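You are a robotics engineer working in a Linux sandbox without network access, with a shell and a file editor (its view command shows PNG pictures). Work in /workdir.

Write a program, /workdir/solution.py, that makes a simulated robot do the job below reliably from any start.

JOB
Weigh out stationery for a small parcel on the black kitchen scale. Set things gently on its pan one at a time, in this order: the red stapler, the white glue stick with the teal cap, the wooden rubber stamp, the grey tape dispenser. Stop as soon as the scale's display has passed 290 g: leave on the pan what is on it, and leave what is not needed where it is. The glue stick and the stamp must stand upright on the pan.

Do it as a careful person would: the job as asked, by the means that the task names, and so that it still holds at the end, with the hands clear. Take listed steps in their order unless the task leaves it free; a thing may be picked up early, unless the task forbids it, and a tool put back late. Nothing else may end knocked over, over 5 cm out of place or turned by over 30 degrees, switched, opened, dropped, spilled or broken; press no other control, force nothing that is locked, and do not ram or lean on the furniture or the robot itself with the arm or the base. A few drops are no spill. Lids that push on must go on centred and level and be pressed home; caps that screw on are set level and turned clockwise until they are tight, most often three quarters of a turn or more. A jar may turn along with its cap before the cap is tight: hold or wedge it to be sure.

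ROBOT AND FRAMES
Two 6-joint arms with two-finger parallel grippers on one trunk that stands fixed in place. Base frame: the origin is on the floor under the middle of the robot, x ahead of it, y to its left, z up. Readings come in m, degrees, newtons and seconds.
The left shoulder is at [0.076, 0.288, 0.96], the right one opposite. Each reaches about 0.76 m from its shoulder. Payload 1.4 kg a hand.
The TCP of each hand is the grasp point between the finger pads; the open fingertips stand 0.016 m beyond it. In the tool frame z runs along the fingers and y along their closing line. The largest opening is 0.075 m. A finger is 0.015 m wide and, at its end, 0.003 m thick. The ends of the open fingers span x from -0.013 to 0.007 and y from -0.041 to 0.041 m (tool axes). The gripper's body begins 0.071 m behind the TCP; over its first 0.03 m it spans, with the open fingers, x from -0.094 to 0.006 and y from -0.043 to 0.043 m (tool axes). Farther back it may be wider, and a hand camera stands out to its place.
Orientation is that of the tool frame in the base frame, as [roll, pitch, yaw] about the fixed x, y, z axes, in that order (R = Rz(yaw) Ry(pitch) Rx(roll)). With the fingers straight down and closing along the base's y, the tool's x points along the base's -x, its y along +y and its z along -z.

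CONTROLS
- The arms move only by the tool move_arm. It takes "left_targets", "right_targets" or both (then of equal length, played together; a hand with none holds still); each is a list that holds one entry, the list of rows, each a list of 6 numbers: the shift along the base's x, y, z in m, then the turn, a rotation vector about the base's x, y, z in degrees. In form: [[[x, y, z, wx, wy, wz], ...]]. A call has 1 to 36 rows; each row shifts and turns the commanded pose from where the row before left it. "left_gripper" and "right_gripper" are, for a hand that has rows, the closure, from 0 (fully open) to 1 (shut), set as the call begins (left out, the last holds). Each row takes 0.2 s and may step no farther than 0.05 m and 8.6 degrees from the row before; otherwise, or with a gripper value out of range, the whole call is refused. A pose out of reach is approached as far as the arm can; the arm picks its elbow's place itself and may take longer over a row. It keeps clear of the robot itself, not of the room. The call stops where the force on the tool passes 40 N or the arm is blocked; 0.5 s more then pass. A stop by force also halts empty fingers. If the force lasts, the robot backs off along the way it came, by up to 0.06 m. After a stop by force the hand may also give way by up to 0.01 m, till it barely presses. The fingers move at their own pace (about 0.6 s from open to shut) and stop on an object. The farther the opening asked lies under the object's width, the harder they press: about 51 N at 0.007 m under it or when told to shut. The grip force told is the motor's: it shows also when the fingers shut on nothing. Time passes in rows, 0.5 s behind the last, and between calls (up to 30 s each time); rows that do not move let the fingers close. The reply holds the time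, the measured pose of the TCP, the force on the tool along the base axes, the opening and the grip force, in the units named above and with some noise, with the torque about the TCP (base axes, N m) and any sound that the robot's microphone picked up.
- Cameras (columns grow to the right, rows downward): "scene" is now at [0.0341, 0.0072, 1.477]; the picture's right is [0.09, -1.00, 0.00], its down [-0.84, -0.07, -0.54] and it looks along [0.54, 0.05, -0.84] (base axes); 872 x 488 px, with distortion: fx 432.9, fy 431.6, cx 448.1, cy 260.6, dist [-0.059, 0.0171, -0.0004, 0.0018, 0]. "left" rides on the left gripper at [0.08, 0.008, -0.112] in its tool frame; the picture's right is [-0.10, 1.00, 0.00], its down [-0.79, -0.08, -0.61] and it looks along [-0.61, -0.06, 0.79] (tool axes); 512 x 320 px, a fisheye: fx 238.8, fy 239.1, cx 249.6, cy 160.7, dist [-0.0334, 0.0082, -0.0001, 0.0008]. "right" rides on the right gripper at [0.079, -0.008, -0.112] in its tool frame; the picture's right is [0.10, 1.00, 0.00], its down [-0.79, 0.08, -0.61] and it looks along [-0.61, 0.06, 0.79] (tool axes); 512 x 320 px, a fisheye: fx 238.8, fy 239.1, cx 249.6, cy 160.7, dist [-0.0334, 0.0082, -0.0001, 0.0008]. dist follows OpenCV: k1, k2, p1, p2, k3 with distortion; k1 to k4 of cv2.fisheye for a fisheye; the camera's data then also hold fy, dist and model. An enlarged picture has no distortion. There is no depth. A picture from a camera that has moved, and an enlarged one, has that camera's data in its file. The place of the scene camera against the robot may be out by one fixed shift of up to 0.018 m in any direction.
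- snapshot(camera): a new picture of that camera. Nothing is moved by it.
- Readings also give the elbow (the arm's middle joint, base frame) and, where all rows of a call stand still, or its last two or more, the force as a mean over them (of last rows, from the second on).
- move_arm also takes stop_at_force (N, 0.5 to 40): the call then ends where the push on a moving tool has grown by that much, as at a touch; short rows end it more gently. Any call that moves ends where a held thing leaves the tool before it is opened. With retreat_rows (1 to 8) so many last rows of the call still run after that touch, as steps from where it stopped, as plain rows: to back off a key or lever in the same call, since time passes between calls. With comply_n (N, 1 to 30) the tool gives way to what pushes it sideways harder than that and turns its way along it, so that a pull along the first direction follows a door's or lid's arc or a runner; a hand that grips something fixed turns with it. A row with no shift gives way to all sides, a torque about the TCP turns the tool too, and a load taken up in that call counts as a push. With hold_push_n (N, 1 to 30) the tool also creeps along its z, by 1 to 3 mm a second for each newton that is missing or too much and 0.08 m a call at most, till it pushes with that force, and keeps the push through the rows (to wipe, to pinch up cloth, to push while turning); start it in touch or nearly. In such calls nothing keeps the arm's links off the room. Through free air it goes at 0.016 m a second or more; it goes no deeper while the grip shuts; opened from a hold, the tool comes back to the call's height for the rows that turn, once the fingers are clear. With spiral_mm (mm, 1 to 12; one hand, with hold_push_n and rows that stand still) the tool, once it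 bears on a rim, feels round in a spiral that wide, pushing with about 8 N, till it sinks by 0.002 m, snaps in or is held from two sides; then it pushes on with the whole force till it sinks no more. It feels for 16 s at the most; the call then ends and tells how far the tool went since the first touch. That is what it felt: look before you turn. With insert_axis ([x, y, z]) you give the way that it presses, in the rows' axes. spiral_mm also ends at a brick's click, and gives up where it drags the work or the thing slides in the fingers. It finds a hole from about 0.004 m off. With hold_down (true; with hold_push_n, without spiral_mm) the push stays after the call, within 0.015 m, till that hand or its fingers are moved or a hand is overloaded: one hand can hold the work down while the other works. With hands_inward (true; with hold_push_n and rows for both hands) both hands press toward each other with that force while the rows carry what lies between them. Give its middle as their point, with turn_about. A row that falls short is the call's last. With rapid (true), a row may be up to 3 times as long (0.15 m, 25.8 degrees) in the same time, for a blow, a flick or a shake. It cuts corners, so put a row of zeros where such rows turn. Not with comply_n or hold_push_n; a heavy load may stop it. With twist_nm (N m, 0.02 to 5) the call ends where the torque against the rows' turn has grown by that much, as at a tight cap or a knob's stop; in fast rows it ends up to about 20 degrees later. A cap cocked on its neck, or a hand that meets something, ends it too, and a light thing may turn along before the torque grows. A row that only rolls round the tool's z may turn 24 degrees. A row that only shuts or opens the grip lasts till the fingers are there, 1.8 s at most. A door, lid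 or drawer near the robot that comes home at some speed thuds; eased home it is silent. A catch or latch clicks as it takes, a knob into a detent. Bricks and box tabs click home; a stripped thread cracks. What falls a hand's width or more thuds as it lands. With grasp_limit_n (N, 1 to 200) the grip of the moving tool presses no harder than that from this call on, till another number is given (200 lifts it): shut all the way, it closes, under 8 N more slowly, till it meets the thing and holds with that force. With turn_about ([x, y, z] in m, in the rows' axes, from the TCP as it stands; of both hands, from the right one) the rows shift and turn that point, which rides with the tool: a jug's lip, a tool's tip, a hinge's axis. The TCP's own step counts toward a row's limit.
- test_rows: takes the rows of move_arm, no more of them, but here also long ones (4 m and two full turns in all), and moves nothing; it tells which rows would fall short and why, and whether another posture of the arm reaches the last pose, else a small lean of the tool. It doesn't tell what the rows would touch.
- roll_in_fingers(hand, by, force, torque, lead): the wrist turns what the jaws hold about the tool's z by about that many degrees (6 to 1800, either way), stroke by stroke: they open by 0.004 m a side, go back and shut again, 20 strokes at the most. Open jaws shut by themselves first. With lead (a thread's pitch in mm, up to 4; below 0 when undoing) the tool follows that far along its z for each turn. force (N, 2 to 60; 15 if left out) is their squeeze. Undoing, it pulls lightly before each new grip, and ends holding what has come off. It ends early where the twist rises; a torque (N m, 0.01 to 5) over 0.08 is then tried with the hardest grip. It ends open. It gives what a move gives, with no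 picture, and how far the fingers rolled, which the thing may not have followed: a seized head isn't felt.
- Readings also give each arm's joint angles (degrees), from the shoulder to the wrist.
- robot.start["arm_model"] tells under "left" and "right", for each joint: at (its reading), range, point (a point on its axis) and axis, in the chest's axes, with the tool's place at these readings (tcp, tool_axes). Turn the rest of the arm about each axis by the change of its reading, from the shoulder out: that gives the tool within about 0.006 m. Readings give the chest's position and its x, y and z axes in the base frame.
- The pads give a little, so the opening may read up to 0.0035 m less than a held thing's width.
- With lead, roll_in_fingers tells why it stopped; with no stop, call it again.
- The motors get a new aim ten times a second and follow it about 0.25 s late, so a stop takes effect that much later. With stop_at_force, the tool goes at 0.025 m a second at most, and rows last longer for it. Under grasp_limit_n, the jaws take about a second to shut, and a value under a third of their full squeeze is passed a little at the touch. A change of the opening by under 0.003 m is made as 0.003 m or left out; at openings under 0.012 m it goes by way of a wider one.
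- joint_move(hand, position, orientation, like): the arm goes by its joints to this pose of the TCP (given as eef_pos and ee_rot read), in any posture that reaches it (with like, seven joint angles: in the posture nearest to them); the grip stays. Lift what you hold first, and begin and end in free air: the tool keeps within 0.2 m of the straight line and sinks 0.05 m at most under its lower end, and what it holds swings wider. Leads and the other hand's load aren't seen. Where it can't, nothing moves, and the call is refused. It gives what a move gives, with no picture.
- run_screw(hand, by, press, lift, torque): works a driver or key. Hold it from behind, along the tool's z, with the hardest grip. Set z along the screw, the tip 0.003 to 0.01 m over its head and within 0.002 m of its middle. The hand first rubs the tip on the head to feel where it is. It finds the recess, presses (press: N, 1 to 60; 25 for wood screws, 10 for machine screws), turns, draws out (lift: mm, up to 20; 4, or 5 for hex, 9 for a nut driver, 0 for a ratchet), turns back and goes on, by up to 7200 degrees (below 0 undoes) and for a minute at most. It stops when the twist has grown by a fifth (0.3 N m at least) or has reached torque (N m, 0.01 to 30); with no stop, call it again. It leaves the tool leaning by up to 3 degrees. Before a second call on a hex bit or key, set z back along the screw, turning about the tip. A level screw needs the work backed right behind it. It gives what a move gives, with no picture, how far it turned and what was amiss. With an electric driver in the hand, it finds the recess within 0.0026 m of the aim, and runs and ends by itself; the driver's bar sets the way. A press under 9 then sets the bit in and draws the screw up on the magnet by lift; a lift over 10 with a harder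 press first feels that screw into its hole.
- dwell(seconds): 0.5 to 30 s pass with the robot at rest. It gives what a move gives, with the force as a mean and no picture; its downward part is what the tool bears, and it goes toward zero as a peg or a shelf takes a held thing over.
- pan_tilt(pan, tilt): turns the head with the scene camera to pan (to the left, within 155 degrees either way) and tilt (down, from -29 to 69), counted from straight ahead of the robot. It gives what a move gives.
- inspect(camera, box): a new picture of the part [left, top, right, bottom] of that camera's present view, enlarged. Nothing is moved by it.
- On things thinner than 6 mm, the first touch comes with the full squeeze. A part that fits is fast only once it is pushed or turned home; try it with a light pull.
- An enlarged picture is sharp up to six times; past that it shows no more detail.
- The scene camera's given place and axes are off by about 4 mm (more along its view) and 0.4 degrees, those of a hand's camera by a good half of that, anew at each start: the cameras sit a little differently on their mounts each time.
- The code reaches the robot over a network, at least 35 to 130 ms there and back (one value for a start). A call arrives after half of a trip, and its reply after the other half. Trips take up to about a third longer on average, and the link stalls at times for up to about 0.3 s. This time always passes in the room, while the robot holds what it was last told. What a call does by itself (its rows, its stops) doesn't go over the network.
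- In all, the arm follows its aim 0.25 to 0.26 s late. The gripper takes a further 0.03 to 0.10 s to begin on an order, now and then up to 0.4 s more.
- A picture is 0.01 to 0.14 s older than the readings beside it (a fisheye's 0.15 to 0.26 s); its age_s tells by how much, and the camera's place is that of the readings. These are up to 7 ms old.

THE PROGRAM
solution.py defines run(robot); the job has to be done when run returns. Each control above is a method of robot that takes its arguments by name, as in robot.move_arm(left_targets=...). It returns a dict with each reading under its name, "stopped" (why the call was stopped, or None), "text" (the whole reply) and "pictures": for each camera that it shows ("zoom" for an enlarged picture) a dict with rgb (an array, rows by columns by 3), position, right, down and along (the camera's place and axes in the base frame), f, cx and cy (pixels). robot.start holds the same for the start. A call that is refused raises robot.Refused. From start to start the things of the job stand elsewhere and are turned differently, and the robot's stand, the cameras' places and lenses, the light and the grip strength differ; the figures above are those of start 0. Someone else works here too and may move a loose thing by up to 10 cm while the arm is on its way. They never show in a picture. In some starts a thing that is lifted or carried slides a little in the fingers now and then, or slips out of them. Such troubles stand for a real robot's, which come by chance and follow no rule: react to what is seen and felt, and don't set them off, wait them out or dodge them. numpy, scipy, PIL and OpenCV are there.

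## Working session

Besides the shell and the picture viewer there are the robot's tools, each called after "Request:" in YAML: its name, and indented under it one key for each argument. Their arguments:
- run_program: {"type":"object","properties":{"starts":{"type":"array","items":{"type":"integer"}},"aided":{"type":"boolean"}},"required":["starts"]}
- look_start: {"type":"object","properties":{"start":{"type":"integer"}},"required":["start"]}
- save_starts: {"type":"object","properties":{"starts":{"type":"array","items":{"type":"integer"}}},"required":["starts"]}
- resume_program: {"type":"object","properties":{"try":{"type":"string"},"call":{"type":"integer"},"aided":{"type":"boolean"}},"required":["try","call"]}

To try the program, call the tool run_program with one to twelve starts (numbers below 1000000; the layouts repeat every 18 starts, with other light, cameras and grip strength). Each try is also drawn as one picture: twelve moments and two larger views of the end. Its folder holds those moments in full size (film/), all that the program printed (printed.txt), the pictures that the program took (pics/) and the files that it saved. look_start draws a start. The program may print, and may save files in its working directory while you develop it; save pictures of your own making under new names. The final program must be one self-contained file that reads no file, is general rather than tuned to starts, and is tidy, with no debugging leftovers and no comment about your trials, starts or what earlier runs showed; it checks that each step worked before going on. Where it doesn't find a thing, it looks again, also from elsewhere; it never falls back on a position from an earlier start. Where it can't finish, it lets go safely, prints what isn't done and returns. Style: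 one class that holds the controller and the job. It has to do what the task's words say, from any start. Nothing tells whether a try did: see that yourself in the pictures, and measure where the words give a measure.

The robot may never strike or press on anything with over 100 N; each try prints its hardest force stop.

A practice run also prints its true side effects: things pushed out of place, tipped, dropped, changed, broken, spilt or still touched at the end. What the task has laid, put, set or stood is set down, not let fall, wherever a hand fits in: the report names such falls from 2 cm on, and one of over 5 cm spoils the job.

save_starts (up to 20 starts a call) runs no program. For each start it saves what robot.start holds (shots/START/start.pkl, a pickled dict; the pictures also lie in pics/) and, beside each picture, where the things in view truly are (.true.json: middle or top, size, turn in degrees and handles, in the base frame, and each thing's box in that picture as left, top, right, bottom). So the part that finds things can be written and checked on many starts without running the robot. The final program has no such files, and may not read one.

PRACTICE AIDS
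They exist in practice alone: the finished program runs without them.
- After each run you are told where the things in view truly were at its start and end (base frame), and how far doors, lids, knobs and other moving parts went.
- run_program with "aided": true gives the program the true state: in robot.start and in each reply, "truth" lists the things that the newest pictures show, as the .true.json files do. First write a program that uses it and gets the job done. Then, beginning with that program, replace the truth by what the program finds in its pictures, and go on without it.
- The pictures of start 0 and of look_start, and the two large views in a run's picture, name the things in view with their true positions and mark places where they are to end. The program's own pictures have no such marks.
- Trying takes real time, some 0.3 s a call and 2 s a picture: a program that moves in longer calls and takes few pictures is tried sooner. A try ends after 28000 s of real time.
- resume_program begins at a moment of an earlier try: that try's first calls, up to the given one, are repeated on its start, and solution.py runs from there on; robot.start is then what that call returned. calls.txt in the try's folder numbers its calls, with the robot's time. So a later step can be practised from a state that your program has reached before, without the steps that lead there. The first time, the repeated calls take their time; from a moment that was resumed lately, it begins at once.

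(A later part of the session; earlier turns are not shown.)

```bash
cd /workdir; ls; wc src/*.py; cat src/main.py
```

```text
dev
pics
runs
shots
solution.py
src
start0
  233  1449 11440 src/geom.py
  231  1425 11262 src/geom_v1.py
  466  3013 23402 src/main.py
  930  5887 46104 total
"""Weigh out stationery on a kitchen scale until its display has passed the limit.

Things are found by fitting their outlines to the pictures. The scale, as the head camera
sees it, fixes the world frame; each arm learns its own errors by looking at the scale.
"""
import cv2
import numpy as np
from scipy.linalg import block_diag
from scipy.ndimage import gaussian_filter1d
from scipy.spatial.transform import Rotation

# ---------------------------------------------------------------- geometry
# A pose is a 4 x 4 matrix. A step is a shift and a rotation vector (m, rad)
# along the base axes, about the pose's own origin. Most helpers take stacks.

UP = np.array([0.0, 0.0, 1.0])


def pose(position=(0, 0, 0), rotation=np.eye(3)):
    position = np.asarray(position, float)
    result = np.zeros(np.broadcast_shapes(position.shape[:-1], rotation.shape[:-2]) + (4, 4))
    result[..., :3, :3], result[..., :3, 3], result[..., 3, 3] = rotation, position, 1
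    return result


def turn(axes, degrees):
    degrees = np.asarray(degrees, float)
    if len(axes) == 1 and degrees.ndim:
        degrees = degrees[:, None]
    return Rotation.from_euler(axes, degrees, degrees=True).as_matrix()


def pointing(heading, tilt):
    """Tool orientation with the fingers down, tipped forward by tilt toward heading (degrees)."""
    return turn('z', heading) @ turn('y', 180 - np.asarray(tilt))


def inverse(T):
    back = np.swapaxes(T[..., :3, :3], -1, -2)
    return pose(-(back @ T[..., :3, 3:])[..., 0], back)


def apply(T, points):
    return np.asarray(points) @ np.swapaxes(T[..., :3, :3], -1, -2) + T[..., None, :3, 3]


def stepped(T, step):
    return pose(T[..., :3, 3] + step[..., :3], Rotation.from_rotvec(step[..., 3:]).as_matrix() @ T[..., :3, :3])


def step_between(A, B):
    rotation = Rotation.from_matrix(B[..., :3, :3] @ np.swapaxes(A[..., :3, :3], -1, -2))
    return np.concatenate([B[..., :3, 3] - A[..., :3, 3], rotation.as_rotvec()], axis=-1)


def apart(A, B):
    """One figure (m) for how far two poses differ; a degree counts as 1.3 mm."""
    return np.linalg.norm(step_between(A, B) * [1, 1, 1, 0.075, 0.075, 0.075], axis=-1)


def raised(T, height):
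    return pose(T[..., :3, 3] + np.multiply.outer(height, UP), T[..., :3, :3])


def lean(T):
    """Degrees by which a pose's z leans from the vertical."""
    return np.degrees(np.arccos(np.clip(T[..., 2, 2], -1, 1)))


def bearing(vector):
    return np.degrees(np.arctan2(vector[..., 1], vector[..., 0]))


def unit(vector):
    return vector / (np.linalg.norm(vector, axis=-1, keepdims=True) + 1e-12)


def dot(a, b):
    return (a * b).sum(axis=-1)


def combinations(*values):
    return [grid.ravel() for grid in np.meshgrid(*values, indexing='ij')]


def spread(across, up, tilt, yaw):
    """Standard deviations of a step, from mm and degrees."""
    return np.r_[np.array([across, across, up]) / 1000, np.radians([tilt, tilt, yaw])]


# ------------------------------------------------------------------ shapes
# A shape is a list of convex parts, (colour, corner points), stacked along z; the first
# part has the colour that the thing is known by. The builders take millimetres.

def lathe(*profile):
    """Round part from (radius, height) pairs."""
    angle = np.radians(np.arange(0, 360, 15))
    return np.vstack([np.c_[r * np.cos(angle), r * np.sin(angle), np.full(24, z)] for r, z in profile]) / 1000


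def slab(half_x, half_y, corner, *heights, x=0):
    """Part with a rounded rectangle for its plan."""
    angle = np.radians([start + along for start in range(0, 360, 90) for along in (1, 23, 45, 67, 89)])
    rim = np.c_[np.cos(angle), np.sin(angle)]
    plan = corner * rim + np.sign(rim) * [half_x - corner, half_y - corner] + [x, 0]
    return np.vstack([np.c_[plan, np.full(20, z)] for z in heights]) / 1000


def loft(*sections):
    """Long part from (x, half width, bottom, top, radius of the upper corners) sections."""
    arc = np.radians([0, 30, 60, 90])
    half = np.vstack([np.c_[np.full(5, x), np.r_[w, w - r + r * np.cos(arc)], np.r_[low, top - r + r * np.sin(arc)]]
                      for x, w, low, top, r in sections])
    return np.vstack([half, half * [1, -1, 1]]) / 1000


def corners(shape):
    return np.vstack([points for _, points in shape])


def lattice(shape):
    """Points at most 20 mm apart on the top and bottom of the box round a shape."""
    low, high = corners(shape).min(axis=0), corners(shape).max(axis=0)
    counts = np.r_[np.ceil((high - low)[:2] / 0.02).astype(int) + 1, 2]
    return np.column_stack(combinations(*map(np.linspace, low, high, counts)))


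def fingers(opening):
    tip = [(6.5, 0, 16), (6.5, 3.2, 16), (-6, 0, 15.5)]
    waist = [(7.5, 0, -10), (7.5, 6.4, -10), (-24.5, 0, -10)]
    root = [(7.5, 22.3, -49), (7.5, 24.5, -60), (7.5, 0, -60), (-58, 0, -60)]
    return [('dark', (np.array(part) / 1000 + [0, opening / 2, 0]) * [1, side, 1])
            for part in (tip + waist, waist + root) for side in (1, -1)]


def hand_spheres(opening):
    """Centres (tool frame) and radii of spheres that cover the hand and its camera."""
    finger = np.array([(3, 1, 12, 4), (-5, 1, 12, 4), (2, 2, -2, 5), (-13, 2, -2, 5), (0, 4, -20, 7), (-22, 4, -20, 8),
                       (-4, 10, -45, 13), (-34, 8, -45, 13), (-5, 12, -64, 14), (-48, 12, -64, 16)]) / 1000
    finger[:, 1] += opening / 2
    body = np.array([(-22, 20, -98, 30), (-66, 20, -98, 30), (-22, -20, -98, 30), (-66, -20, -98, 30),
                     (-44, 0, -150, 48), (42, 0, -135, 20), (87, 0, -121, 30)]) / 1000
    spheres = np.vstack([finger, finger * [1, -1, 1, 1], body])
    return spheres[:, :3], spheres[:, 3]


def prism(points, yaw=0):
    """The upright eight-sided prism round some points: side normals, their distances, top."""
    angles = np.radians(yaw + np.arange(0, 360, 45))
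    normals = np.array([np.cos(angles), np.sin(angles)])
    return normals, (points[:, :2] @ normals).max(axis=0), points[:, 2].max()


def clearance(points, radii, prisms):
    """Least gap between each set of spheres and the prisms."""
    least = np.full(points.shape[:-2], np.inf)
    for normals, distances, top in prisms:
        beside, above = (points[..., :2] @ normals - distances).max(axis=-1), points[..., 2] - top
        gap = np.where((beside > 0) & (above > 0), np.hypot(beside, above), np.maximum(beside, above))
        least = np.minimum(least, (gap - radii).min(axis=-1))
    return least


# ----------------------------------------------------------------- the job

LIMIT = 290
ORDER = ('stapler', 'glue stick', 'rubber stamp', 'tape dispenser')
SCALE = 'scale'

# The scale's frame: origin on the desk under its middle, x away from the display.
DISPLAY = [('light', slab(12, 30, 0, 19.5, x=-86))]
TARE_BUTTON = np.array([-0.086, -0.055, 0.021])
PAN_TOP = 0.018
PAN_MIDDLE, PAN_HALF = np.array([0.018, 0]), np.array([0.07, 0.073])

# A 'murky' part blends into its own shadow, so edges against it are not used.
SHAPES = {
    SCALE: [('dark', slab(109.5, 84.5, 19.5, 18)), *DISPLAY, ('murky', slab(107.5, 82.5, 19.5, 0))],
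    'stapler': [('red', loft((-71.6, 6.8, 48.3, 56.8, 1.5), (-65, 15.5, 48.5, 57.4, 2), (-40, 17.8, 49.2, 60.9, 6.6),
                             (10, 17.8, 43.4, 55.4, 5), (60, 17, 34.9, 44.9, 6), (67.2, 15.5, 31.4, 42.9, 8.5))),
                (None, slab(75, 19, 8, 0, 12))],
    'glue stick': [('teal', lathe((12.6, 59.2), (12.7, 95.2), (11.5, 97))),
                   ('light', lathe((12.4, 20.6), (12.4, 59.2))), (None, lathe((12.4, 16), (12.4, 20.6))),
                   ('light', lathe((11.6, 0), (11.6, 16)))],
    'rubber stamp': [('wood', lathe((7.6, 37), *((16.1 * np.cos(a), 62 + 16.1 * np.sin(a))
                                                 for a in np.radians([-25, -12, 0, 12, 25, 40, 55, 70, 85])))),
                     ('wood', lathe((8.5, 18), (7.6, 37))),
                     ('wood', np.vstack([slab(30.8, 14.9, 2.6, 6.7, 16.4), slab(29.1, 13.2, 2, 18)])),
                     (None, slab(29, 13.5, 1, 0, 6.7))],
    'tape dispenser': [('tape', loft(*((24.8 + 33.1 * np.cos(a), 9.6, 33, 38.4 + 33.1 * np.sin(a), 0)
                                       for a in np.radians(np.arange(0, 181, 15))))),
                       ('tape', loft((-68.3, 9.6, 55.8, 55.8, 0), (20, 9.6, 71.3, 71.3, 0))),
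                       (None, slab(75, 29, 6, 0, 33))],
}

# How a thing may lie: turns about its x, then its y.
ATTITUDES = {SCALE: [(0, 0)], 'stapler': [(0, 0), (90, 0), (-90, 0)], 'glue stick': [(0, 0), (90, 0)],
             'rubber stamp': [(0, 0), (90, 0), (0, 112)], 'tape dispenser': [(0, 0)]}

# grip: where the fingers take it; width: across the grip; force: of the grip (N); stands: it has a round
# grip and must end upright; touch: grams that show it has landed; places: on the pan, roomy and tight.
HANDLING = {
    'stapler': dict(grip=(0, 0, 0.042), width=0.036, force=45, stands=False, touch=100,
                    places=((0.02, -0.04), (0.018, -0.058))),
    'glue stick': dict(grip=(0, 0, 0.072), width=0.025, force=35, stands=True, touch=15,
                       places=((0.055, 0.03), (0.066, 0.058))),
    'rubber stamp': dict(grip=(0, 0, 0.061), width=0.032, force=35, stands=True, touch=15,
                         places=((-0.005, 0.036), (-0.012, 0.058))),
    'tape dispenser': dict(grip=(0, 0, 0.024), width=0.058, force=60, stands=False, touch=250,
                           places=((0.018, 0.002), (0.018, 0.002))),
}

# --------------------------------------------------------------- the robot

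HANDS = {'left': 1, 'right': -1}
FULL_OPENING = 0.075
BODY = [prism(slab(155, 450, 0, 865))] + [prism(lathe((60, 1000)) + [0.06, 0.3 * side, 0]) for side in (1, -1)]
HEAD_POSES = ((-10, 58), (25, 55), (-35, 55))
USUAL_DESK_HEIGHT = 0.75
TRAVEL_HEIGHT = 0.175   # of the empty hand over the desk, clear of everything on it
CARRY_HEIGHT = 0.018    # of a carried thing over the pan: low, should it slip out


def posture(arm, T):
    """Angles, points and axes of the six joints that put the tool at T."""
    wrist, finger = apply(T, [arm['wrist']])[..., 0, :], T[..., :3, 2]
    out = unit((wrist - arm['base']) * [1, 1, 0])
    side = np.cross(UP, out)
    link = unit(finger - side * dot(finger, side)[..., None])
    shoulder, fourth = arm['base'] + arm['lengths'][0] * out, wrist - arm['lengths'][3] * link
    upper, fore = arm['lengths'][1:3]
    chord, span = unit(fourth - shoulder), np.linalg.norm(fourth - shoulder, axis=-1, keepdims=True)
    along = np.clip((upper ** 2 - fore ** 2 + span ** 2) / (2 * span), -upper, upper)
    elbow = shoulder + along * chord + np.sqrt(upper ** 2 - along ** 2) * np.cross(chord, side)
    pitches = [np.arctan2(dot(part, out), part[..., 2]) for part in (elbow - shoulder, fourth - elbow, link)]
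    fifth = np.cross(link, side)
    angles = [np.arctan2(out[..., 1], out[..., 0]), pitches[0], pitches[1] - pitches[0], pitches[2] - pitches[1],
              np.arcsin(np.clip(dot(finger, side), -1, 1)),
              np.arctan2(dot(T[..., :3, 0], np.cross(finger, fifth)), dot(T[..., :3, 0], fifth))]
    return (np.stack(angles, axis=-1), np.stack([arm['base'] + 0 * out, shoulder, elbow, fourth, wrist, wrist], axis=-2),
            np.stack([UP + 0 * out, side, side, side, fifth, finger], axis=-2))


def describe_arm(model, chest):
    """Link lengths and joint ranges, the latter in the angles of posture(), from the robot's arm model."""
    at, ranges, points, axes = (np.delete(model[key], 2, axis=0) for key in ('at', 'range', 'point', 'axis'))
    points = points + chest
    tool = pose(np.add(model['tcp'], chest), Rotation.from_matrix(np.transpose(model['tool_axes'])).as_matrix())
    base = np.r_[points[0, :2], points[1, 2]]
    wrist = points[5] + axes[5] * dot(points[4] - points[5], axes[5])
    arm = dict(base=base, wrist=apply(inverse(tool), [wrist])[0],
               lengths=np.linalg.norm(np.diff([base, *points[1:4], wrist], axis=0), axis=1))
    angles, _, own_axes = posture(arm, tool)
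    arm['middle'] = angles + np.sign(dot(axes, own_axes)) * np.radians(ranges.mean(axis=1) - at)
    arm['play'] = np.radians(np.ptp(ranges, axis=1)) / 2
    return arm


def wrapped(angle):
    return (angle + np.pi) % (2 * np.pi) - np.pi


def error_modes(arm, T):
    """Joint angles at T, and the tool's steps for an offset of each joint and a shift of the whole arm."""
    angles, points, axes = posture(arm, T)
    modes = np.concatenate([np.cross(axes, T[:3, 3] - points), axes], axis=1)
    return wrapped(angles - arm['middle']), np.c_[modes.T, np.eye(6, 3)]


def likeness(angles, others):
    """How alike the remaining errors of two postures are."""
    return np.exp(-0.5 * ((angles[..., None, :] - others) ** 2).sum(axis=-1) / 0.45 ** 2)


# ---------------------------------------------------------------- pictures

# hue and its tolerance, least saturation, and the mix of linear R, G, B that is high inside
COLOURS = {'red': (0, 15, 0.33, (1, -1, 0)), 'teal': (186, 25, 0.25, (-1, 0.5, 0.5)),
           'wood': (30, 11, 0.28, (1, 0, -1)), 'tape': (51, 10, 0.22, (0, 1, -1))}


def desk_white(rgb):
    """Colour of the bright, neutral surface that fills much of a picture."""
    some = rgb[::4, ::4].reshape(-1, 3).astype(np.float32)
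    some = some[np.ptp(some, axis=1) <= 0.3 * some.max(axis=1)]
    return np.median(some[some.sum(axis=1) >= np.percentile(some.sum(axis=1), 70)], axis=0)


def layers(rgb, white):
    """For each colour, a picture of two channels: its tone and its mask."""
    balanced = rgb.astype(np.float32) / white
    linear = balanced ** 2.2
    hue, saturation, value = cv2.split(cv2.cvtColor(cv2.GaussianBlur(balanced, (0, 0), 1), cv2.COLOR_RGB2HSV))
    grey = linear.mean(axis=2)
    found = {'dark': (-grey, (value < 0.58) & (value < 1.08 * cv2.GaussianBlur(value, (0, 0), 4))), 'light': (linear.min(axis=2), value * (1 - saturation) > 0.47)}
    for colour, (middle, tolerance, least, mix) in COLOURS.items():
        mask = (abs((hue - middle + 180) % 360 - 180) < tolerance) & (saturation > least) & (saturation * value > 0.07)
        found[colour] = (linear @ np.float32(mix), mask)
    return {colour: np.dstack([tone, cv2.GaussianBlur(mask.astype(np.float32), (0, 0), 0.8)])
            for colour, (tone, mask) in found.items()}


def project(view, points):
    local = apply(inverse(view['camera']), points)
    return local[:, :2] / np.maximum(local[:, 2:], 0.01) * view['f'] + view['centre']


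def sample(image, pixels):
    return cv2.remap(image, pixels.astype(np.float32), None, cv2.INTER_LINEAR, borderMode=cv2.BORDER_REPLICATE)


def paint(canvas, pixels, value):
    hull = cv2.convexHull(np.round(np.clip(pixels, -4000, 4000) * 4).astype(np.int32))
    cv2.fillConvexPoly(canvas, hull, value, shift=2)


def outline(view, shape, T):
    """Points along the colour edges that a shape shows: place, outward normal, colour, and whether in sight."""
    eye = apply(inverse(T), [view['camera'][:3, 3]])[0, 2]
    parts = sorted(shape, key=lambda part: -max(part[1][:, 2].min() - eye, eye - part[1][:, 2].max(), 0))
    labels = np.zeros(view['free'].shape, np.uint8)
    places, normals, owners = [], [], []
    for label, (colour, points) in enumerate(parts, 1):
        points = apply(T, points)
        pixels = project(view, points)
        paint(labels, pixels, label)
        if colour in view['layers']:
            first = cv2.convexHull(pixels.astype(np.float32), returnPoints=False).ravel()
            second = np.roll(first, -1)
            sides = pixels[second] - pixels[first]
            lengths = np.linalg.norm(sides, axis=1) + 1e-9
            ends = np.cumsum(lengths)
            at = np.arange(0.1, ends[-1], max(3, ends[-1] / 150))
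            side = np.searchsorted(ends, at)
            share = ((ends[side] - at) / lengths[side])[:, None]
            places.append(points[first[side]] * share + points[second[side]] * (1 - share))
            normals.append(sides[side, ::-1] * [1, -1] / lengths[side, None])
            owners.append(np.full(len(at), label))
    places, normals, owners = np.vstack(places), np.vstack(normals), np.concatenate(owners)
    pixels = project(view, places)
    limit = np.array(labels.shape[::-1]) - 1
    within, beyond = (np.clip(np.round(pixels + way * normals), 0, limit).astype(int).T for way in (-1.5, 2.5))
    colours = np.array([''] + [colour or '' for colour, _ in parts])
    behind = colours[labels[beyond[1], beyond[0]]]
    shown = (labels[within[1], within[0]] == owners) & (behind != colours[owners]) & (behind != 'murky')
    in_sight = (pixels > 4).all(axis=1) & (pixels < limit - 4).all(axis=1)
    in_sight &= np.linalg.norm(places - view['camera'][:3, 3], axis=1) < view['free'][beyond[1], beyond[0]]
    return places[shown], normals[shown], colours[owners][shown], in_sight[shown]


def edges(view, pixels, normals, colours, reach):
    """How far out along each normal its colour ends (pixels), and how clear that edge is (0 to 1)."""
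    along = np.arange(-reach - 3, reach + 3.1, 0.5)
    offsets, clear = np.zeros(len(pixels)), np.zeros(len(pixels))
    for colour in np.unique(colours):
        own = colours == colour
        profile = sample(view['layers'][colour], pixels[own, None] + along[:, None] * normals[own, None])
        drop = -gaussian_filter1d(profile[..., 0], 2, axis=1, order=1)
        mask = profile[..., 1]
        gate = np.maximum(mask[:, :-12], mask[:, 3:-9]) * (1 - np.minimum(mask[:, 9:-3], mask[:, 12:]))
        gate *= (drop[:, 6:-6] >= np.maximum(drop[:, 5:-7], drop[:, 7:-5]))
        contrast = drop[:, 6:-6] / (abs(profile[:, 6:-6, 0]) + 0.02)
        best = np.argmax(contrast * gate * np.exp(-0.5 * (along[6:-6] / reach) ** 2), axis=1)
        rows = np.arange(len(best))
        before, peak, after = (drop[rows, best + 6 + k] for k in (-1, 0, 1))
        fraction = np.clip(0.5 * (before - after) / np.minimum(before - 2 * peak + after, -1e-9), -1, 1)
        offsets[own] = along[best + 6] + 0.5 * fraction
        clear[own] = gate[rows, best] * np.clip(contrast[rows, best] / 0.12, 0, 1)
    return offsets, clear


def pixels_per_metre(view, T):
    return view['f'] / max(apply(inverse(view['camera']), [T[:3, 3]])[0, 2], 0.05)


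def align(view, shape, T, reach):
    """Slides a shape over the picture by up to reach (m) onto its colours; gives a score and the pose."""
    places, normals, colours, in_sight = outline(view, shape, T)
    if in_sight.sum() < 10:
        return 0, T
    scale = pixels_per_metre(view, T)
    pitch = max(1.5, reach * scale / 14)
    shifts = np.mgrid[-14:15, -14:15].reshape(2, -1).T * pitch
    pixels, score = project(view, places), np.zeros(len(shifts))
    for colour in np.unique(colours[in_sight]):
        own = in_sight & (colours == colour)
        spots, out = pixels[own] + shifts[:, None], normals[own] * (pitch + 1.5)
        score += (sample(view['layers'][colour], spots - out) - sample(view['layers'][colour], spots + out))[..., 1].sum(1)
    best = np.argmax(score * (1 - 0.1 * np.linalg.norm(shifts, axis=1) / (14 * pitch)))
    return score[best] / len(places), pose(T[:3, 3] + view['camera'][:3, :2] @ shifts[best] / scale, T[:3, :3])


def fit(view, shape, T, expected, doubt):
    """Fits a shape's outline to the picture, starting at T, with the belief (expected, doubt).

    Gives the pose, the share of the visible outline that matches, the share that is visible,
    and what the picture alone says: a step from that pose and its covariance.
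    """
    scale = pixels_per_metre(view, T)
    for reach in (12, 9, 6, 4, 3, 3):
        places, normals, colours, in_sight = outline(view, shape, T)
        if in_sight.sum() < 10:
            return dict(pose=T, match=0, visible=0)
        places, normals, colours = places[in_sight], normals[in_sight], colours[in_sight]
        offsets, clear = edges(view, project(view, places), normals, colours, reach)
        local = apply(inverse(view['camera']), places)
        slope = np.c_[normals, -(normals * local[:, :2]).sum(1) / local[:, 2]] * view['f'] / local[:, 2:]
        slope = slope @ view['camera'][:3, :3].T
        slope = np.c_[slope, np.cross(places - T[:3, 3], slope)]
        noise = np.hypot(0.4, 0.0003 * scale)
        step = np.zeros(6)
        for _ in range(5):
            misses = offsets - slope @ step
            weights = clear / (1 + (misses / (noise * reach / 3)) ** 2) * 25 / len(in_sight) / noise ** 2
            normal, pull = slope.T @ (slope * weights[:, None]), slope.T @ (weights * offsets)
            step = np.linalg.solve(normal + np.diag(doubt ** -2), pull + step_between(T, expected) / doubt ** 2)
        T = stepped(T, step)
    covariance = np.linalg.inv(normal + np.diag(spread(100, 100, 60, 60) ** -2))
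    hits = np.minimum(2 * clear, 1) * np.exp(-0.5 * (misses / (2 * noise)) ** 2)
    telling = colours == shape[0][0]
    return dict(pose=T, match=hits @ telling / (telling.sum() + 1), support=hits.sum(), visible=in_sight.mean(), step=covariance @ (pull - normal @ step), covariance=covariance)


DIGITS = """
..+##+.. ..+##+.. ..####+. .+####+. ....##+. .######. ..+###+. +######+ .+####+. .+###+..
.+#####. .+###+.. .######. .######. ...+##+. .##++++. .+#####. +######+ .##++##. .#####+.
.##..##. .#++#+.. +##..##+ +##..##+ ...###+. .##..... .##..++. .....##. +##..+#+ +##..##.
+#+..+#+ .+.+#+.. .....##+ .....##+ ..+#+#+. +##+++.. +#+..... ....+#+. .##..+#+ +#+..+#+
+#+..+#+ ...+#+.. ....+##. ...++#+. .+#++#+. +#####+. +#+###+. ....##.. .+#++#+. +#+..##+
+#+..+#+ ...+#+.. ...+##+. ...###+. .##.+#+. +##++##+ +##++##+ ...+#+.. .+####+. .##++##+
+#+..+#+ ...+#+.. ..+##+.. ...++##+ +#+.+#+. .....+#+ +##..+#+ ...##... +##..+#+ .+###+#+
+#+..+#+ ...+#+.. .+##+... .+...+#+ ######## .....+#+ +##..+#+ ..+##... +#+..+#+ .....+#+
.##..##. ...+#+.. .##+.... +#+..+#+ ++++###+ +#+..##+ .##..+#+ ..+#+... +#+..+#+ .++..##.
.+####+. .+#####+ +######+ .######+ ....+#+. +######. .+#####. ..##+... .##++##+ .#####+.
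..+##+.. +######+ +######+ .+####+. ....+#+. .+###+.. ..+###+. ..+#+... .+####+. .+###+..
"""
GLYPHS = np.array([['.+#'.index(mark) for row in DIGITS.split()[digit::10] for mark in row] for digit in range(10)])


def read_number(face):
    """The number before the unit on a straightened display, or None where it isn't plain."""
    ink = (1 - face / np.maximum(cv2.blur(cv2.dilate(face, np.ones((21, 21))), (21, 21)), 1))[4:-4, 6:-6]
    solid = ink > 0.5 * np.percentile(ink, 98)
    columns = np.flatnonzero(solid.sum(axis=0) > 1)
    if len(columns) < 40:
        return None
    left, right = columns[0], columns[np.argmax(np.diff(columns))] + 1
    rows = np.flatnonzero(solid[:, left:right].sum(axis=1) > 1)
    if len(rows) < 30 or abs(left + columns[-1] - ink.shape[1]) > 16:
        return None
    height = rows[-1] + 1 - rows[0]
    count, margin = max(1, round((right - left) / (0.78 * height) + 0.12)), round(0.05 * height)
    strip = ink[rows[0]:rows[-1] + 1, max(0, left - margin):right + margin]
    cells = np.hsplit(cv2.resize(strip, (8 * count, 11), interpolation=cv2.INTER_AREA), count)
    scores = np.corrcoef([cell.ravel() for cell in cells], GLYPHS)[:count, count:]
    second, best = np.sort(scores, axis=1)[:, -2:].T
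    if not (best.min() > 0.78 and (best - second).min() > 0.07):
        return None
    return int(''.join(map(str, scores.argmax(axis=1))))


#CLASS#


def run(robot):
    Weigher(robot).run()
```

```bash
cd /workdir; cat solution.py; ls dev runs; cat dev/vis.py; cat dev/layouts.py; python3 dev/layouts.py
```

```text
import time, pickle, json
import numpy as np, cv2
from scipy.spatial.transform import Rotation as Rot
def proj(pic, P):
    A = np.array([pic['right'], pic['down'], pic['along']])
    c = (np.atleast_2d(P) - pic['position']) @ A.T
    if pic.get('model') == 'fisheye':
        r = np.hypot(c[:,0], c[:,1]); th = np.arctan2(r, c[:,2]); k = pic['dist']
        td = th*(1+k[0]*th**2+k[1]*th**4+k[2]*th**6+k[3]*th**8)
        x, y = c[:,0]*td/r, c[:,1]*td/r
    else:
        x, y = c[:,0]/c[:,2], c[:,1]/c[:,2]
        if 'dist' in pic:
            k1,k2,p1,p2,k3 = pic['dist']; r2 = x*x+y*y; g = 1+k1*r2+k2*r2**2+k3*r2**3
            x, y = x*g+2*p1*x*y+p2*(r2+2*x*x), y*g+p1*(r2+2*y*y)+2*p2*x*y
    return np.c_[pic['f']*x+pic['cx'], pic.get('fy', pic['f'])*y+pic['cy']]
class Arm:
    def __init__(s, model, chest):
        idx=[0,1,3,4,5,6]
        s.q0=np.radians(np.array(model['at'])[idx]); s.lim=np.radians(np.array(model['range'])[idx])
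        s.P=np.array(model['point'])[idx]+chest; s.A=np.array(model['axis'])[idx]; s.A/=np.linalg.norm(s.A,axis=1)[:,None]
        s.tcp=np.array(model['tcp'])+chest; s.R0=Rot.from_matrix(np.array(model['tool_axes']).T).as_matrix()
    def fk(s,q):
        R=np.eye(3); t=np.zeros(3); pts=[]; ax=[]
        for i in range(6):
            pts.append(R@s.P[i]+t); ax.append(R@s.A[i])
            Ri=cv2.Rodrigues(s.A[i]*(q[i]-s.q0[i]))[0]
            t=t+R@(s.P[i]-Ri@s.P[i]); R=R@Ri
        return R@s.tcp+t, R@s.R0, np.array(pts), np.array(ax)
    def ik(s,p,R,q=None):
        q=s.q0.copy() if q is None else q.copy()
        for it in range(60):
            p1,R1,pts,ax=s.fk(q)
            e=np.r_[p-p1,0.2*cv2.Rodrigues(R@R1.T)[0].ravel()]
            if np.abs(e).max()<1e-4: return q
            J=np.vstack([np.cross(ax,p1-pts).T,0.2*ax.T])
            d=J.T@np.linalg.solve(J@J.T+1e-4*np.eye(6),e)
            q=np.clip(q+d*min(1,0.4/np.abs(d).max()),s.lim[:,0],s.lim[:,1])
        return None
DOWN=np.diag([-1.,1,-1])
def tool(head,tilt):
    return Rot.from_euler('yz',[-tilt,head],degrees=True).as_matrix()@DOWN
class Bot:
    def __init__(s, robot):
        s.robot=robot; s.r=robot.start; s.log=[]
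        s.arm={h:Arm(robot.start['arm_model'][h], np.array(robot.start['chest position'])) for h in ('left','right')}
    def pose(s,h):
        return np.array(s.r[h+'_eef_pos']), Rot.from_euler('xyz', s.r[h+'_ee_rot'], degrees=True).as_matrix()
    def rows(s,h,p,R,step=0.04,n=None):
        p0,R0=s.pose(h); d=np.array(p)-p0; w=Rot.from_matrix(R@R0.T).as_rotvec(degrees=True)
        n=n or max(1,int(np.ceil(max(np.linalg.norm(d)/step,np.linalg.norm(w)/8))))
        return [[list(map(float,np.r_[d,w]/n))]*n]
    def go(s,h,p,R,step=0.04,**k):
        s.r=s.robot.move_arm(**{h+'_targets':s.rows(h,p,R,step)},**k)
        if s.r['stopped']: print('STOP',s.r['stopped'])
        return s.r
    def grip(s,h,c,n=4,**k):
        s.r=s.robot.move_arm(**{h+'_targets':[[[0]*6]*n],h+'_gripper':c},**k)
        return s.r
    def park(s):
        s.r=s.robot.move_arm(left_targets=s.rows('left',[0.2,0.36,1.0],DOWN,n=10), right_targets=s.rows('right',[0.2,-0.40,1.0],DOWN,n=10))
    def look(s,cam,box,tag=None):
        z=s.robot.inspect(camera=cam,box=[int(b) for b in box])
        s.log.append(dict(cam=cam,tag=tag,pic=z['pictures']['zoom'],truth=z.get('truth'),r={k:v for k,v in s.r.items() if k not in('pictures','truth','text','arm_model')}))
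        return z
    def save(s):
        pickle.dump(s.log,open('log.pkl','wb'))

def run(robot):
    b=Bot(robot); b.park()
    b.go('left',[0.36,0.2,0.93],tool(0,15))
    out=[]
    for y in (0.29,0.05):
      for head in (0,-50):
        for tilt in (0,15,30,45):
          for z in (0.80,0.86,0.92):
            R=tool(head,tilt); p0,R0=b.pose('left')
            rows=[list(np.r_[np.array([0.40,y,z])-p0,Rot.from_matrix(R@R0.T).as_rotvec(degrees=True)])]+[[-0.01,0,0,0,0,0]]*22
            t=robot.test_rows(left_targets=[[[float(v) for v in r] for r in rows]])['text']
            out.append((y,head,tilt,z,t))
    pickle.dump(out,open('rows.pkl','wb'))
    # lag of the joints behind the command
    log=[]; rng=np.random.default_rng(0)
    for h,c in (('left',[0.42,0.1,0.93]),('right',[0.45,-0.2,0.93])):
        b.park(); p,R=b.pose(h); 
        def go(p1,R1,n,settle=0):
            nonlocal p,R
            d=np.r_[p1-p,Rot.from_matrix(R1@R.T).as_rotvec(degrees=True)]/n
            r=robot.move_arm(**{h+'_targets':[[[float(v) for v in d]]*n+[[0]*6]*settle]}); p,R=p1,R1; b.r=r
            log.append(dict(h=h,p=p,R=R,n=n,r={k:v for k,v in r.items() if k.startswith(h) or k=='stopped'}))
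        go(np.array(c),tool(0,30),12,2)
        for k in range(8):
            go(np.array(c)+rng.uniform(-.05,.05,3)*[1,1,.3],tool(rng.uniform(-20,20),rng.uniform(15,40)),8,2)
            go(p,R,3)
        for d in [[0,0,-.002]]*8+[[0,0,.002]]*12+[[.002,0,0]]*8+[[-.002,0,0]]*10+[[0,.002,0]]*8+[[0,-.002,0]]*10:
            go(p+d,R,1,1)
    pickle.dump((log,robot.start['arm_model']),open('lag.pkl','wb'))
dev:
DISP.jpg
a.jpg
b.jpg
calviews.py
disp.pkl
disp.py
err.pkl
errmodel.py
errmodel2.py
fing.py
fing2.py
fit.py
g.jpg
hsvstat.py
lag.py
layouts.py
lib.py
logsheet.py
m0.png
m1.png
m2.png
mont.py
o2.py
ocr.py
opt_fing.py
opt_scale.py
opt_things.py
probe2_head.py
probe_head.py
r.jpg
reach.py
rect.py
s.jpg
scalepar.py
shapeopt.py
sheet.py
t.jpg
views.pkl
vis.py

runs:
002_start0
003_start2
004_start2
005_start10
005_start13
005_start2
005_start8
006_start10
006_start13
006_start2
006_start8
007_start12
007_start13
007_start8
008_start3
import sys,pickle,glob,json
sys.path.insert(0,'/workdir/src')
from geom import *
def mkview(pic,white=None):
    rgb=pic['rgb']; A=np.array([pic['right'],pic['down'],pic['along']]).T
    return dict(rgb=rgb,camera=pose(pic['position'],Rotation.from_matrix(A).as_matrix()),f=pic['f'],centre=np.array([pic['cx'],pic['cy']]),layers=layers(rgb,desk_white(rgb) if white is None else white),free=np.full(rgb.shape[:2],9,'f'))
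def overlay(view,shape,T,size=400,margin=25,label='',flip=False):
    P,n,c,ok=outline(view,shape,T); uv=project(view,P); d,cl=edges(view,uv,n,c,3)
    a=project(view,apply(T,corners(shape))); lo,hi=a.min(0)-margin,a.max(0)+margin; mid=(lo+hi)/2; k=size/(hi-lo).max()
    if flip: k=-k
    M=np.array([[k,0,size/2-k*mid[0]],[0,k,size/2-k*mid[1]]]); im=cv2.warpAffine(view['rgb'][:,:,::-1].copy(),M,(size,size),flags=cv2.INTER_CUBIC)
    for p,o,dd,w in zip(uv@M[:,:2].T+M[:,2],ok,d,cl):
        col=(255,0,0) if not o else (0,255,0) if (w>0.4 and abs(dd)<1.2) else (0,255,255) if w>0.4 else (255,0,255)
        cv2.circle(im,(int(p[0]*8),int(p[1]*8)),8,col,-1,cv2.LINE_AA,shift=3)
    cv2.putText(im,label,(2,12),0,0.42,(0,0,0),3); cv2.putText(im,label,(2,12),0,0.42,(255,255,255),1)
    return im
def sheet(ims,cols,out='dev/a.jpg'):
    ims=list(ims)
    while len(ims)%cols: ims.append(ims[0]*0)
    cv2.imwrite(out,np.vstack([np.hstack(ims[i:i+cols]) for i in range(0,len(ims),cols)]),[cv2.IMWRITE_JPEG_QUALITY,88])
def handpose(r,h): return pose(r[h+'_eef_pos'],turn('xyz',r[h+'_ee_rot']))
from lib import *
for st in range(18):
    T={}
    for c in ['scene','left','right']:
        for t in json.load(open(f'shots/{st}/pics/000_{c}.true.json'))['things']: T[t['name']]=t
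    d=pickle.load(open(f'shots/{st}/start.pkl','rb'))
    s='%2d'%st
    for n in ('kitchen scale','stapler','glue stick','rubber stamp','tape dispenser'):
        t=T.get(n); s+=' | %s'%('%.2f %5.2f %4d'%(*t['centre'][:2],t['yaw']) if t else '      -        ')
    print(s,'| L',np.round(d['left_eef_pos'],2),'R',np.round(d['right_eef_pos'],2), set(tuple(T[n]['size']) for n in T if n in('stapler','glue stick','rubber stamp'))==set([(0.15,0.038,0.032),(0.025,0.024,0.097),(0.062,0.032,0.078)]))
log=pickle.load(open('runs/007_start12/log.pkl','rb'))
for e in log[3:20:4]: print(e['cam'],e['tag'],{k:v for k,v in e['pic'].items() if k in('f','cx','cy')},e['pic']['rgb'].shape)
print({k:v for k,v in pickle.load(open('shots/12/start.pkl','rb'))['pictures']['right'].items() if k!='rgb'})
 0 | 0.60 -0.05  -90 | 0.57 -0.29  133 | 0.38  0.02 -139 | 0.52  0.15  133 | 0.60 -0.42 -161 | L [0.32 0.08 0.94] R [ 0.25 -0.48  0.98] True
 1 | 0.56 -0.14  -90 | 0.49 -0.31  156 | 0.41 -0.07  101 | 0.38  0.01 -141 | 0.43 -0.43  165 | L [0.27 0.04 0.94] R [ 0.21 -0.51  1.03] True
 2 | 0.52 -0.05  -90 | 0.47 -0.24  -96 | 0.34  0.12 -159 | 0.38  0.20   26 | 0.44 -0.40  -31 | L [0.31 0.12 0.98] R [ 0.26 -0.47  0.98] True
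 3 | 0.51 -0.06  -90 | 0.55 -0.23 -136 | 0.42  0.15  113 | 0.37  0.29 -117 | 0.47 -0.38 -170 | L [0.37 0.14 0.94] R [ 0.26 -0.47  0.94] True
 4 | 0.51 -0.19  -90 | 0.44 -0.33  160 | 0.33 -0.01 -121 | 0.34  0.07   42 | 0.48 -0.47 -165 | L [0.27 0.   0.94] R [ 0.32 -0.23  0.94] True
 5 | 0.58 -0.05  -90 | 0.51 -0.26 -110 | 0.37  0.04   -1 | 0.36  0.17 -133 | 0.50 -0.47  174 | L [0.26 0.08 1.01] R [ 0.36 -0.22  0.94] True
 6 | 0.57 -0.05  -90 | 0.46 -0.25   82 | 0.43  0.14  135 | 0.36  0.17  -16 | 0.54 -0.42 -173 | L [0.36 0.15 0.94] R [ 0.26 -0.47  0.98] True
 7 | 0.46 -0.16  -90 | 0.38 -0.33    0 | 0.31 -0.06 -161 | 0.38  0.17  112 | 0.43 -0.46   41 | L [0.27 0.04 0.94] R [ 0.31 -0.25  0.98] True
 8 | 0.41 -0.05  -90 | 0.47 -0.21  -24 | 0.28  0.08   72 | 0.27  0.29   -7 | 0.43 -0.42  -79 | L [0.26 0.08 1.01] R [ 0.26 -0.46  0.97] True
 9 | 0.46 -0.18  -90 | 0.45 -0.35  132 | 0.36 -0.03   78 | 0.34  0.05  -33 | 0.47 -0.54 -159 | L [ 0.27 -0.    0.97] R [ 0.34 -0.32  0.99] True
10 | 0.50 -0.05  -90 | 0.44 -0.28   82 | 0.30  0.06  124 | 0.27  0.27   72 | 0.45 -0.48  135 | L [0.31 0.13 0.98] R [ 0.31 -0.11  0.99] True
11 | 0.51 -0.05  -90 | 0.47 -0.28 -128 | 0.34  0.01  144 | 0.35  0.16   91 | 0.36 -0.47   63 | L [0.32 0.11 0.94] R [ 0.24 -0.48  0.97] True
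12 | 0.45 -0.05  -90 | 0.39 -0.26  155 | 0.31  0.08  173 | 0.35  0.26  137 | 0.42 -0.43   43 | L [0.32 0.1  0.94] R [ 0.26 -0.09  1.  ] True
13 | 0.53 -0.05  -90 | 0.52 -0.23  -12 | 0.43  0.08   72 | 0.41  0.23  -52 | 0.52 -0.42   58 | L [0.3  0.15 0.98] R [ 0.32 -0.53  0.94] True
14 | 0.51  0.00  -90 | 0.56 -0.20 -117 | 0.43  0.12 -144 | 0.43  0.24 -171 | 0.57 -0.39    4 | L [0.36 0.16 0.94] R [ 0.27 -0.46  0.99] True
15 | 0.45 -0.05  -90 | 0.44 -0.26 -110 | 0.38  0.11 -144 | 0.35  0.24  -44 | 0.47 -0.47  -98 | L [0.26 0.1  1.01] R [ 0.31 -0.13  1.  ] True
16 | 0.62 -0.05  -90 | 0.57 -0.25  169 | 0.41  0.10   71 | 0.39  0.28 -179 | 0.59 -0.44    5 | L [0.37 0.15 0.94] R [ 0.26 -0.47  0.99] True
17 | 0.47 -0.10  -90 | 0.43 -0.27  -18 | 0.30 -0.06   94 | 0.33  0.06   67 | 0.54 -0.49 -138 | L [0.27 0.03 0.94] R [ 0.34 -0.3   0.94] True
left scale {'f': 272.9, 'cx': 254.8, 'cy': 359.2} (512, 512, 3)
right scale {'f': 272.9, 'cx': 254.8, 'cy': 359.2} (512, 512, 3)
right stapler near {'f': 272.9, 'cx': 254.8, 'cy': 344.6} (512, 512, 3)
right stapler lifted {'f': 272.9, 'cx': 254.8, 'cy': 344.6} (512, 512, 3)
scene stapler disp {'f': 2783.7, 'cx': 513.3, 'cy': -113.4} (487, 872, 3)
{'position': array([ 0.1769, -0.0984,  1.1148]), 'right': array([-0.0963,  0.9954,  0.0079]), 'down': array([0.7861, 0.0712, 0.6139]), 'along': array([ 0.6105,  0.0653, -0.7893]), 'f': 238.8, 'cx': 249.6, 'cy': 160.7, 'fy': 239.1, 'dist': array([-0.0334,  0.0082, -0.0001,  0.0008]), 'model': 'fisheye', 'age_s': 0.213}
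```

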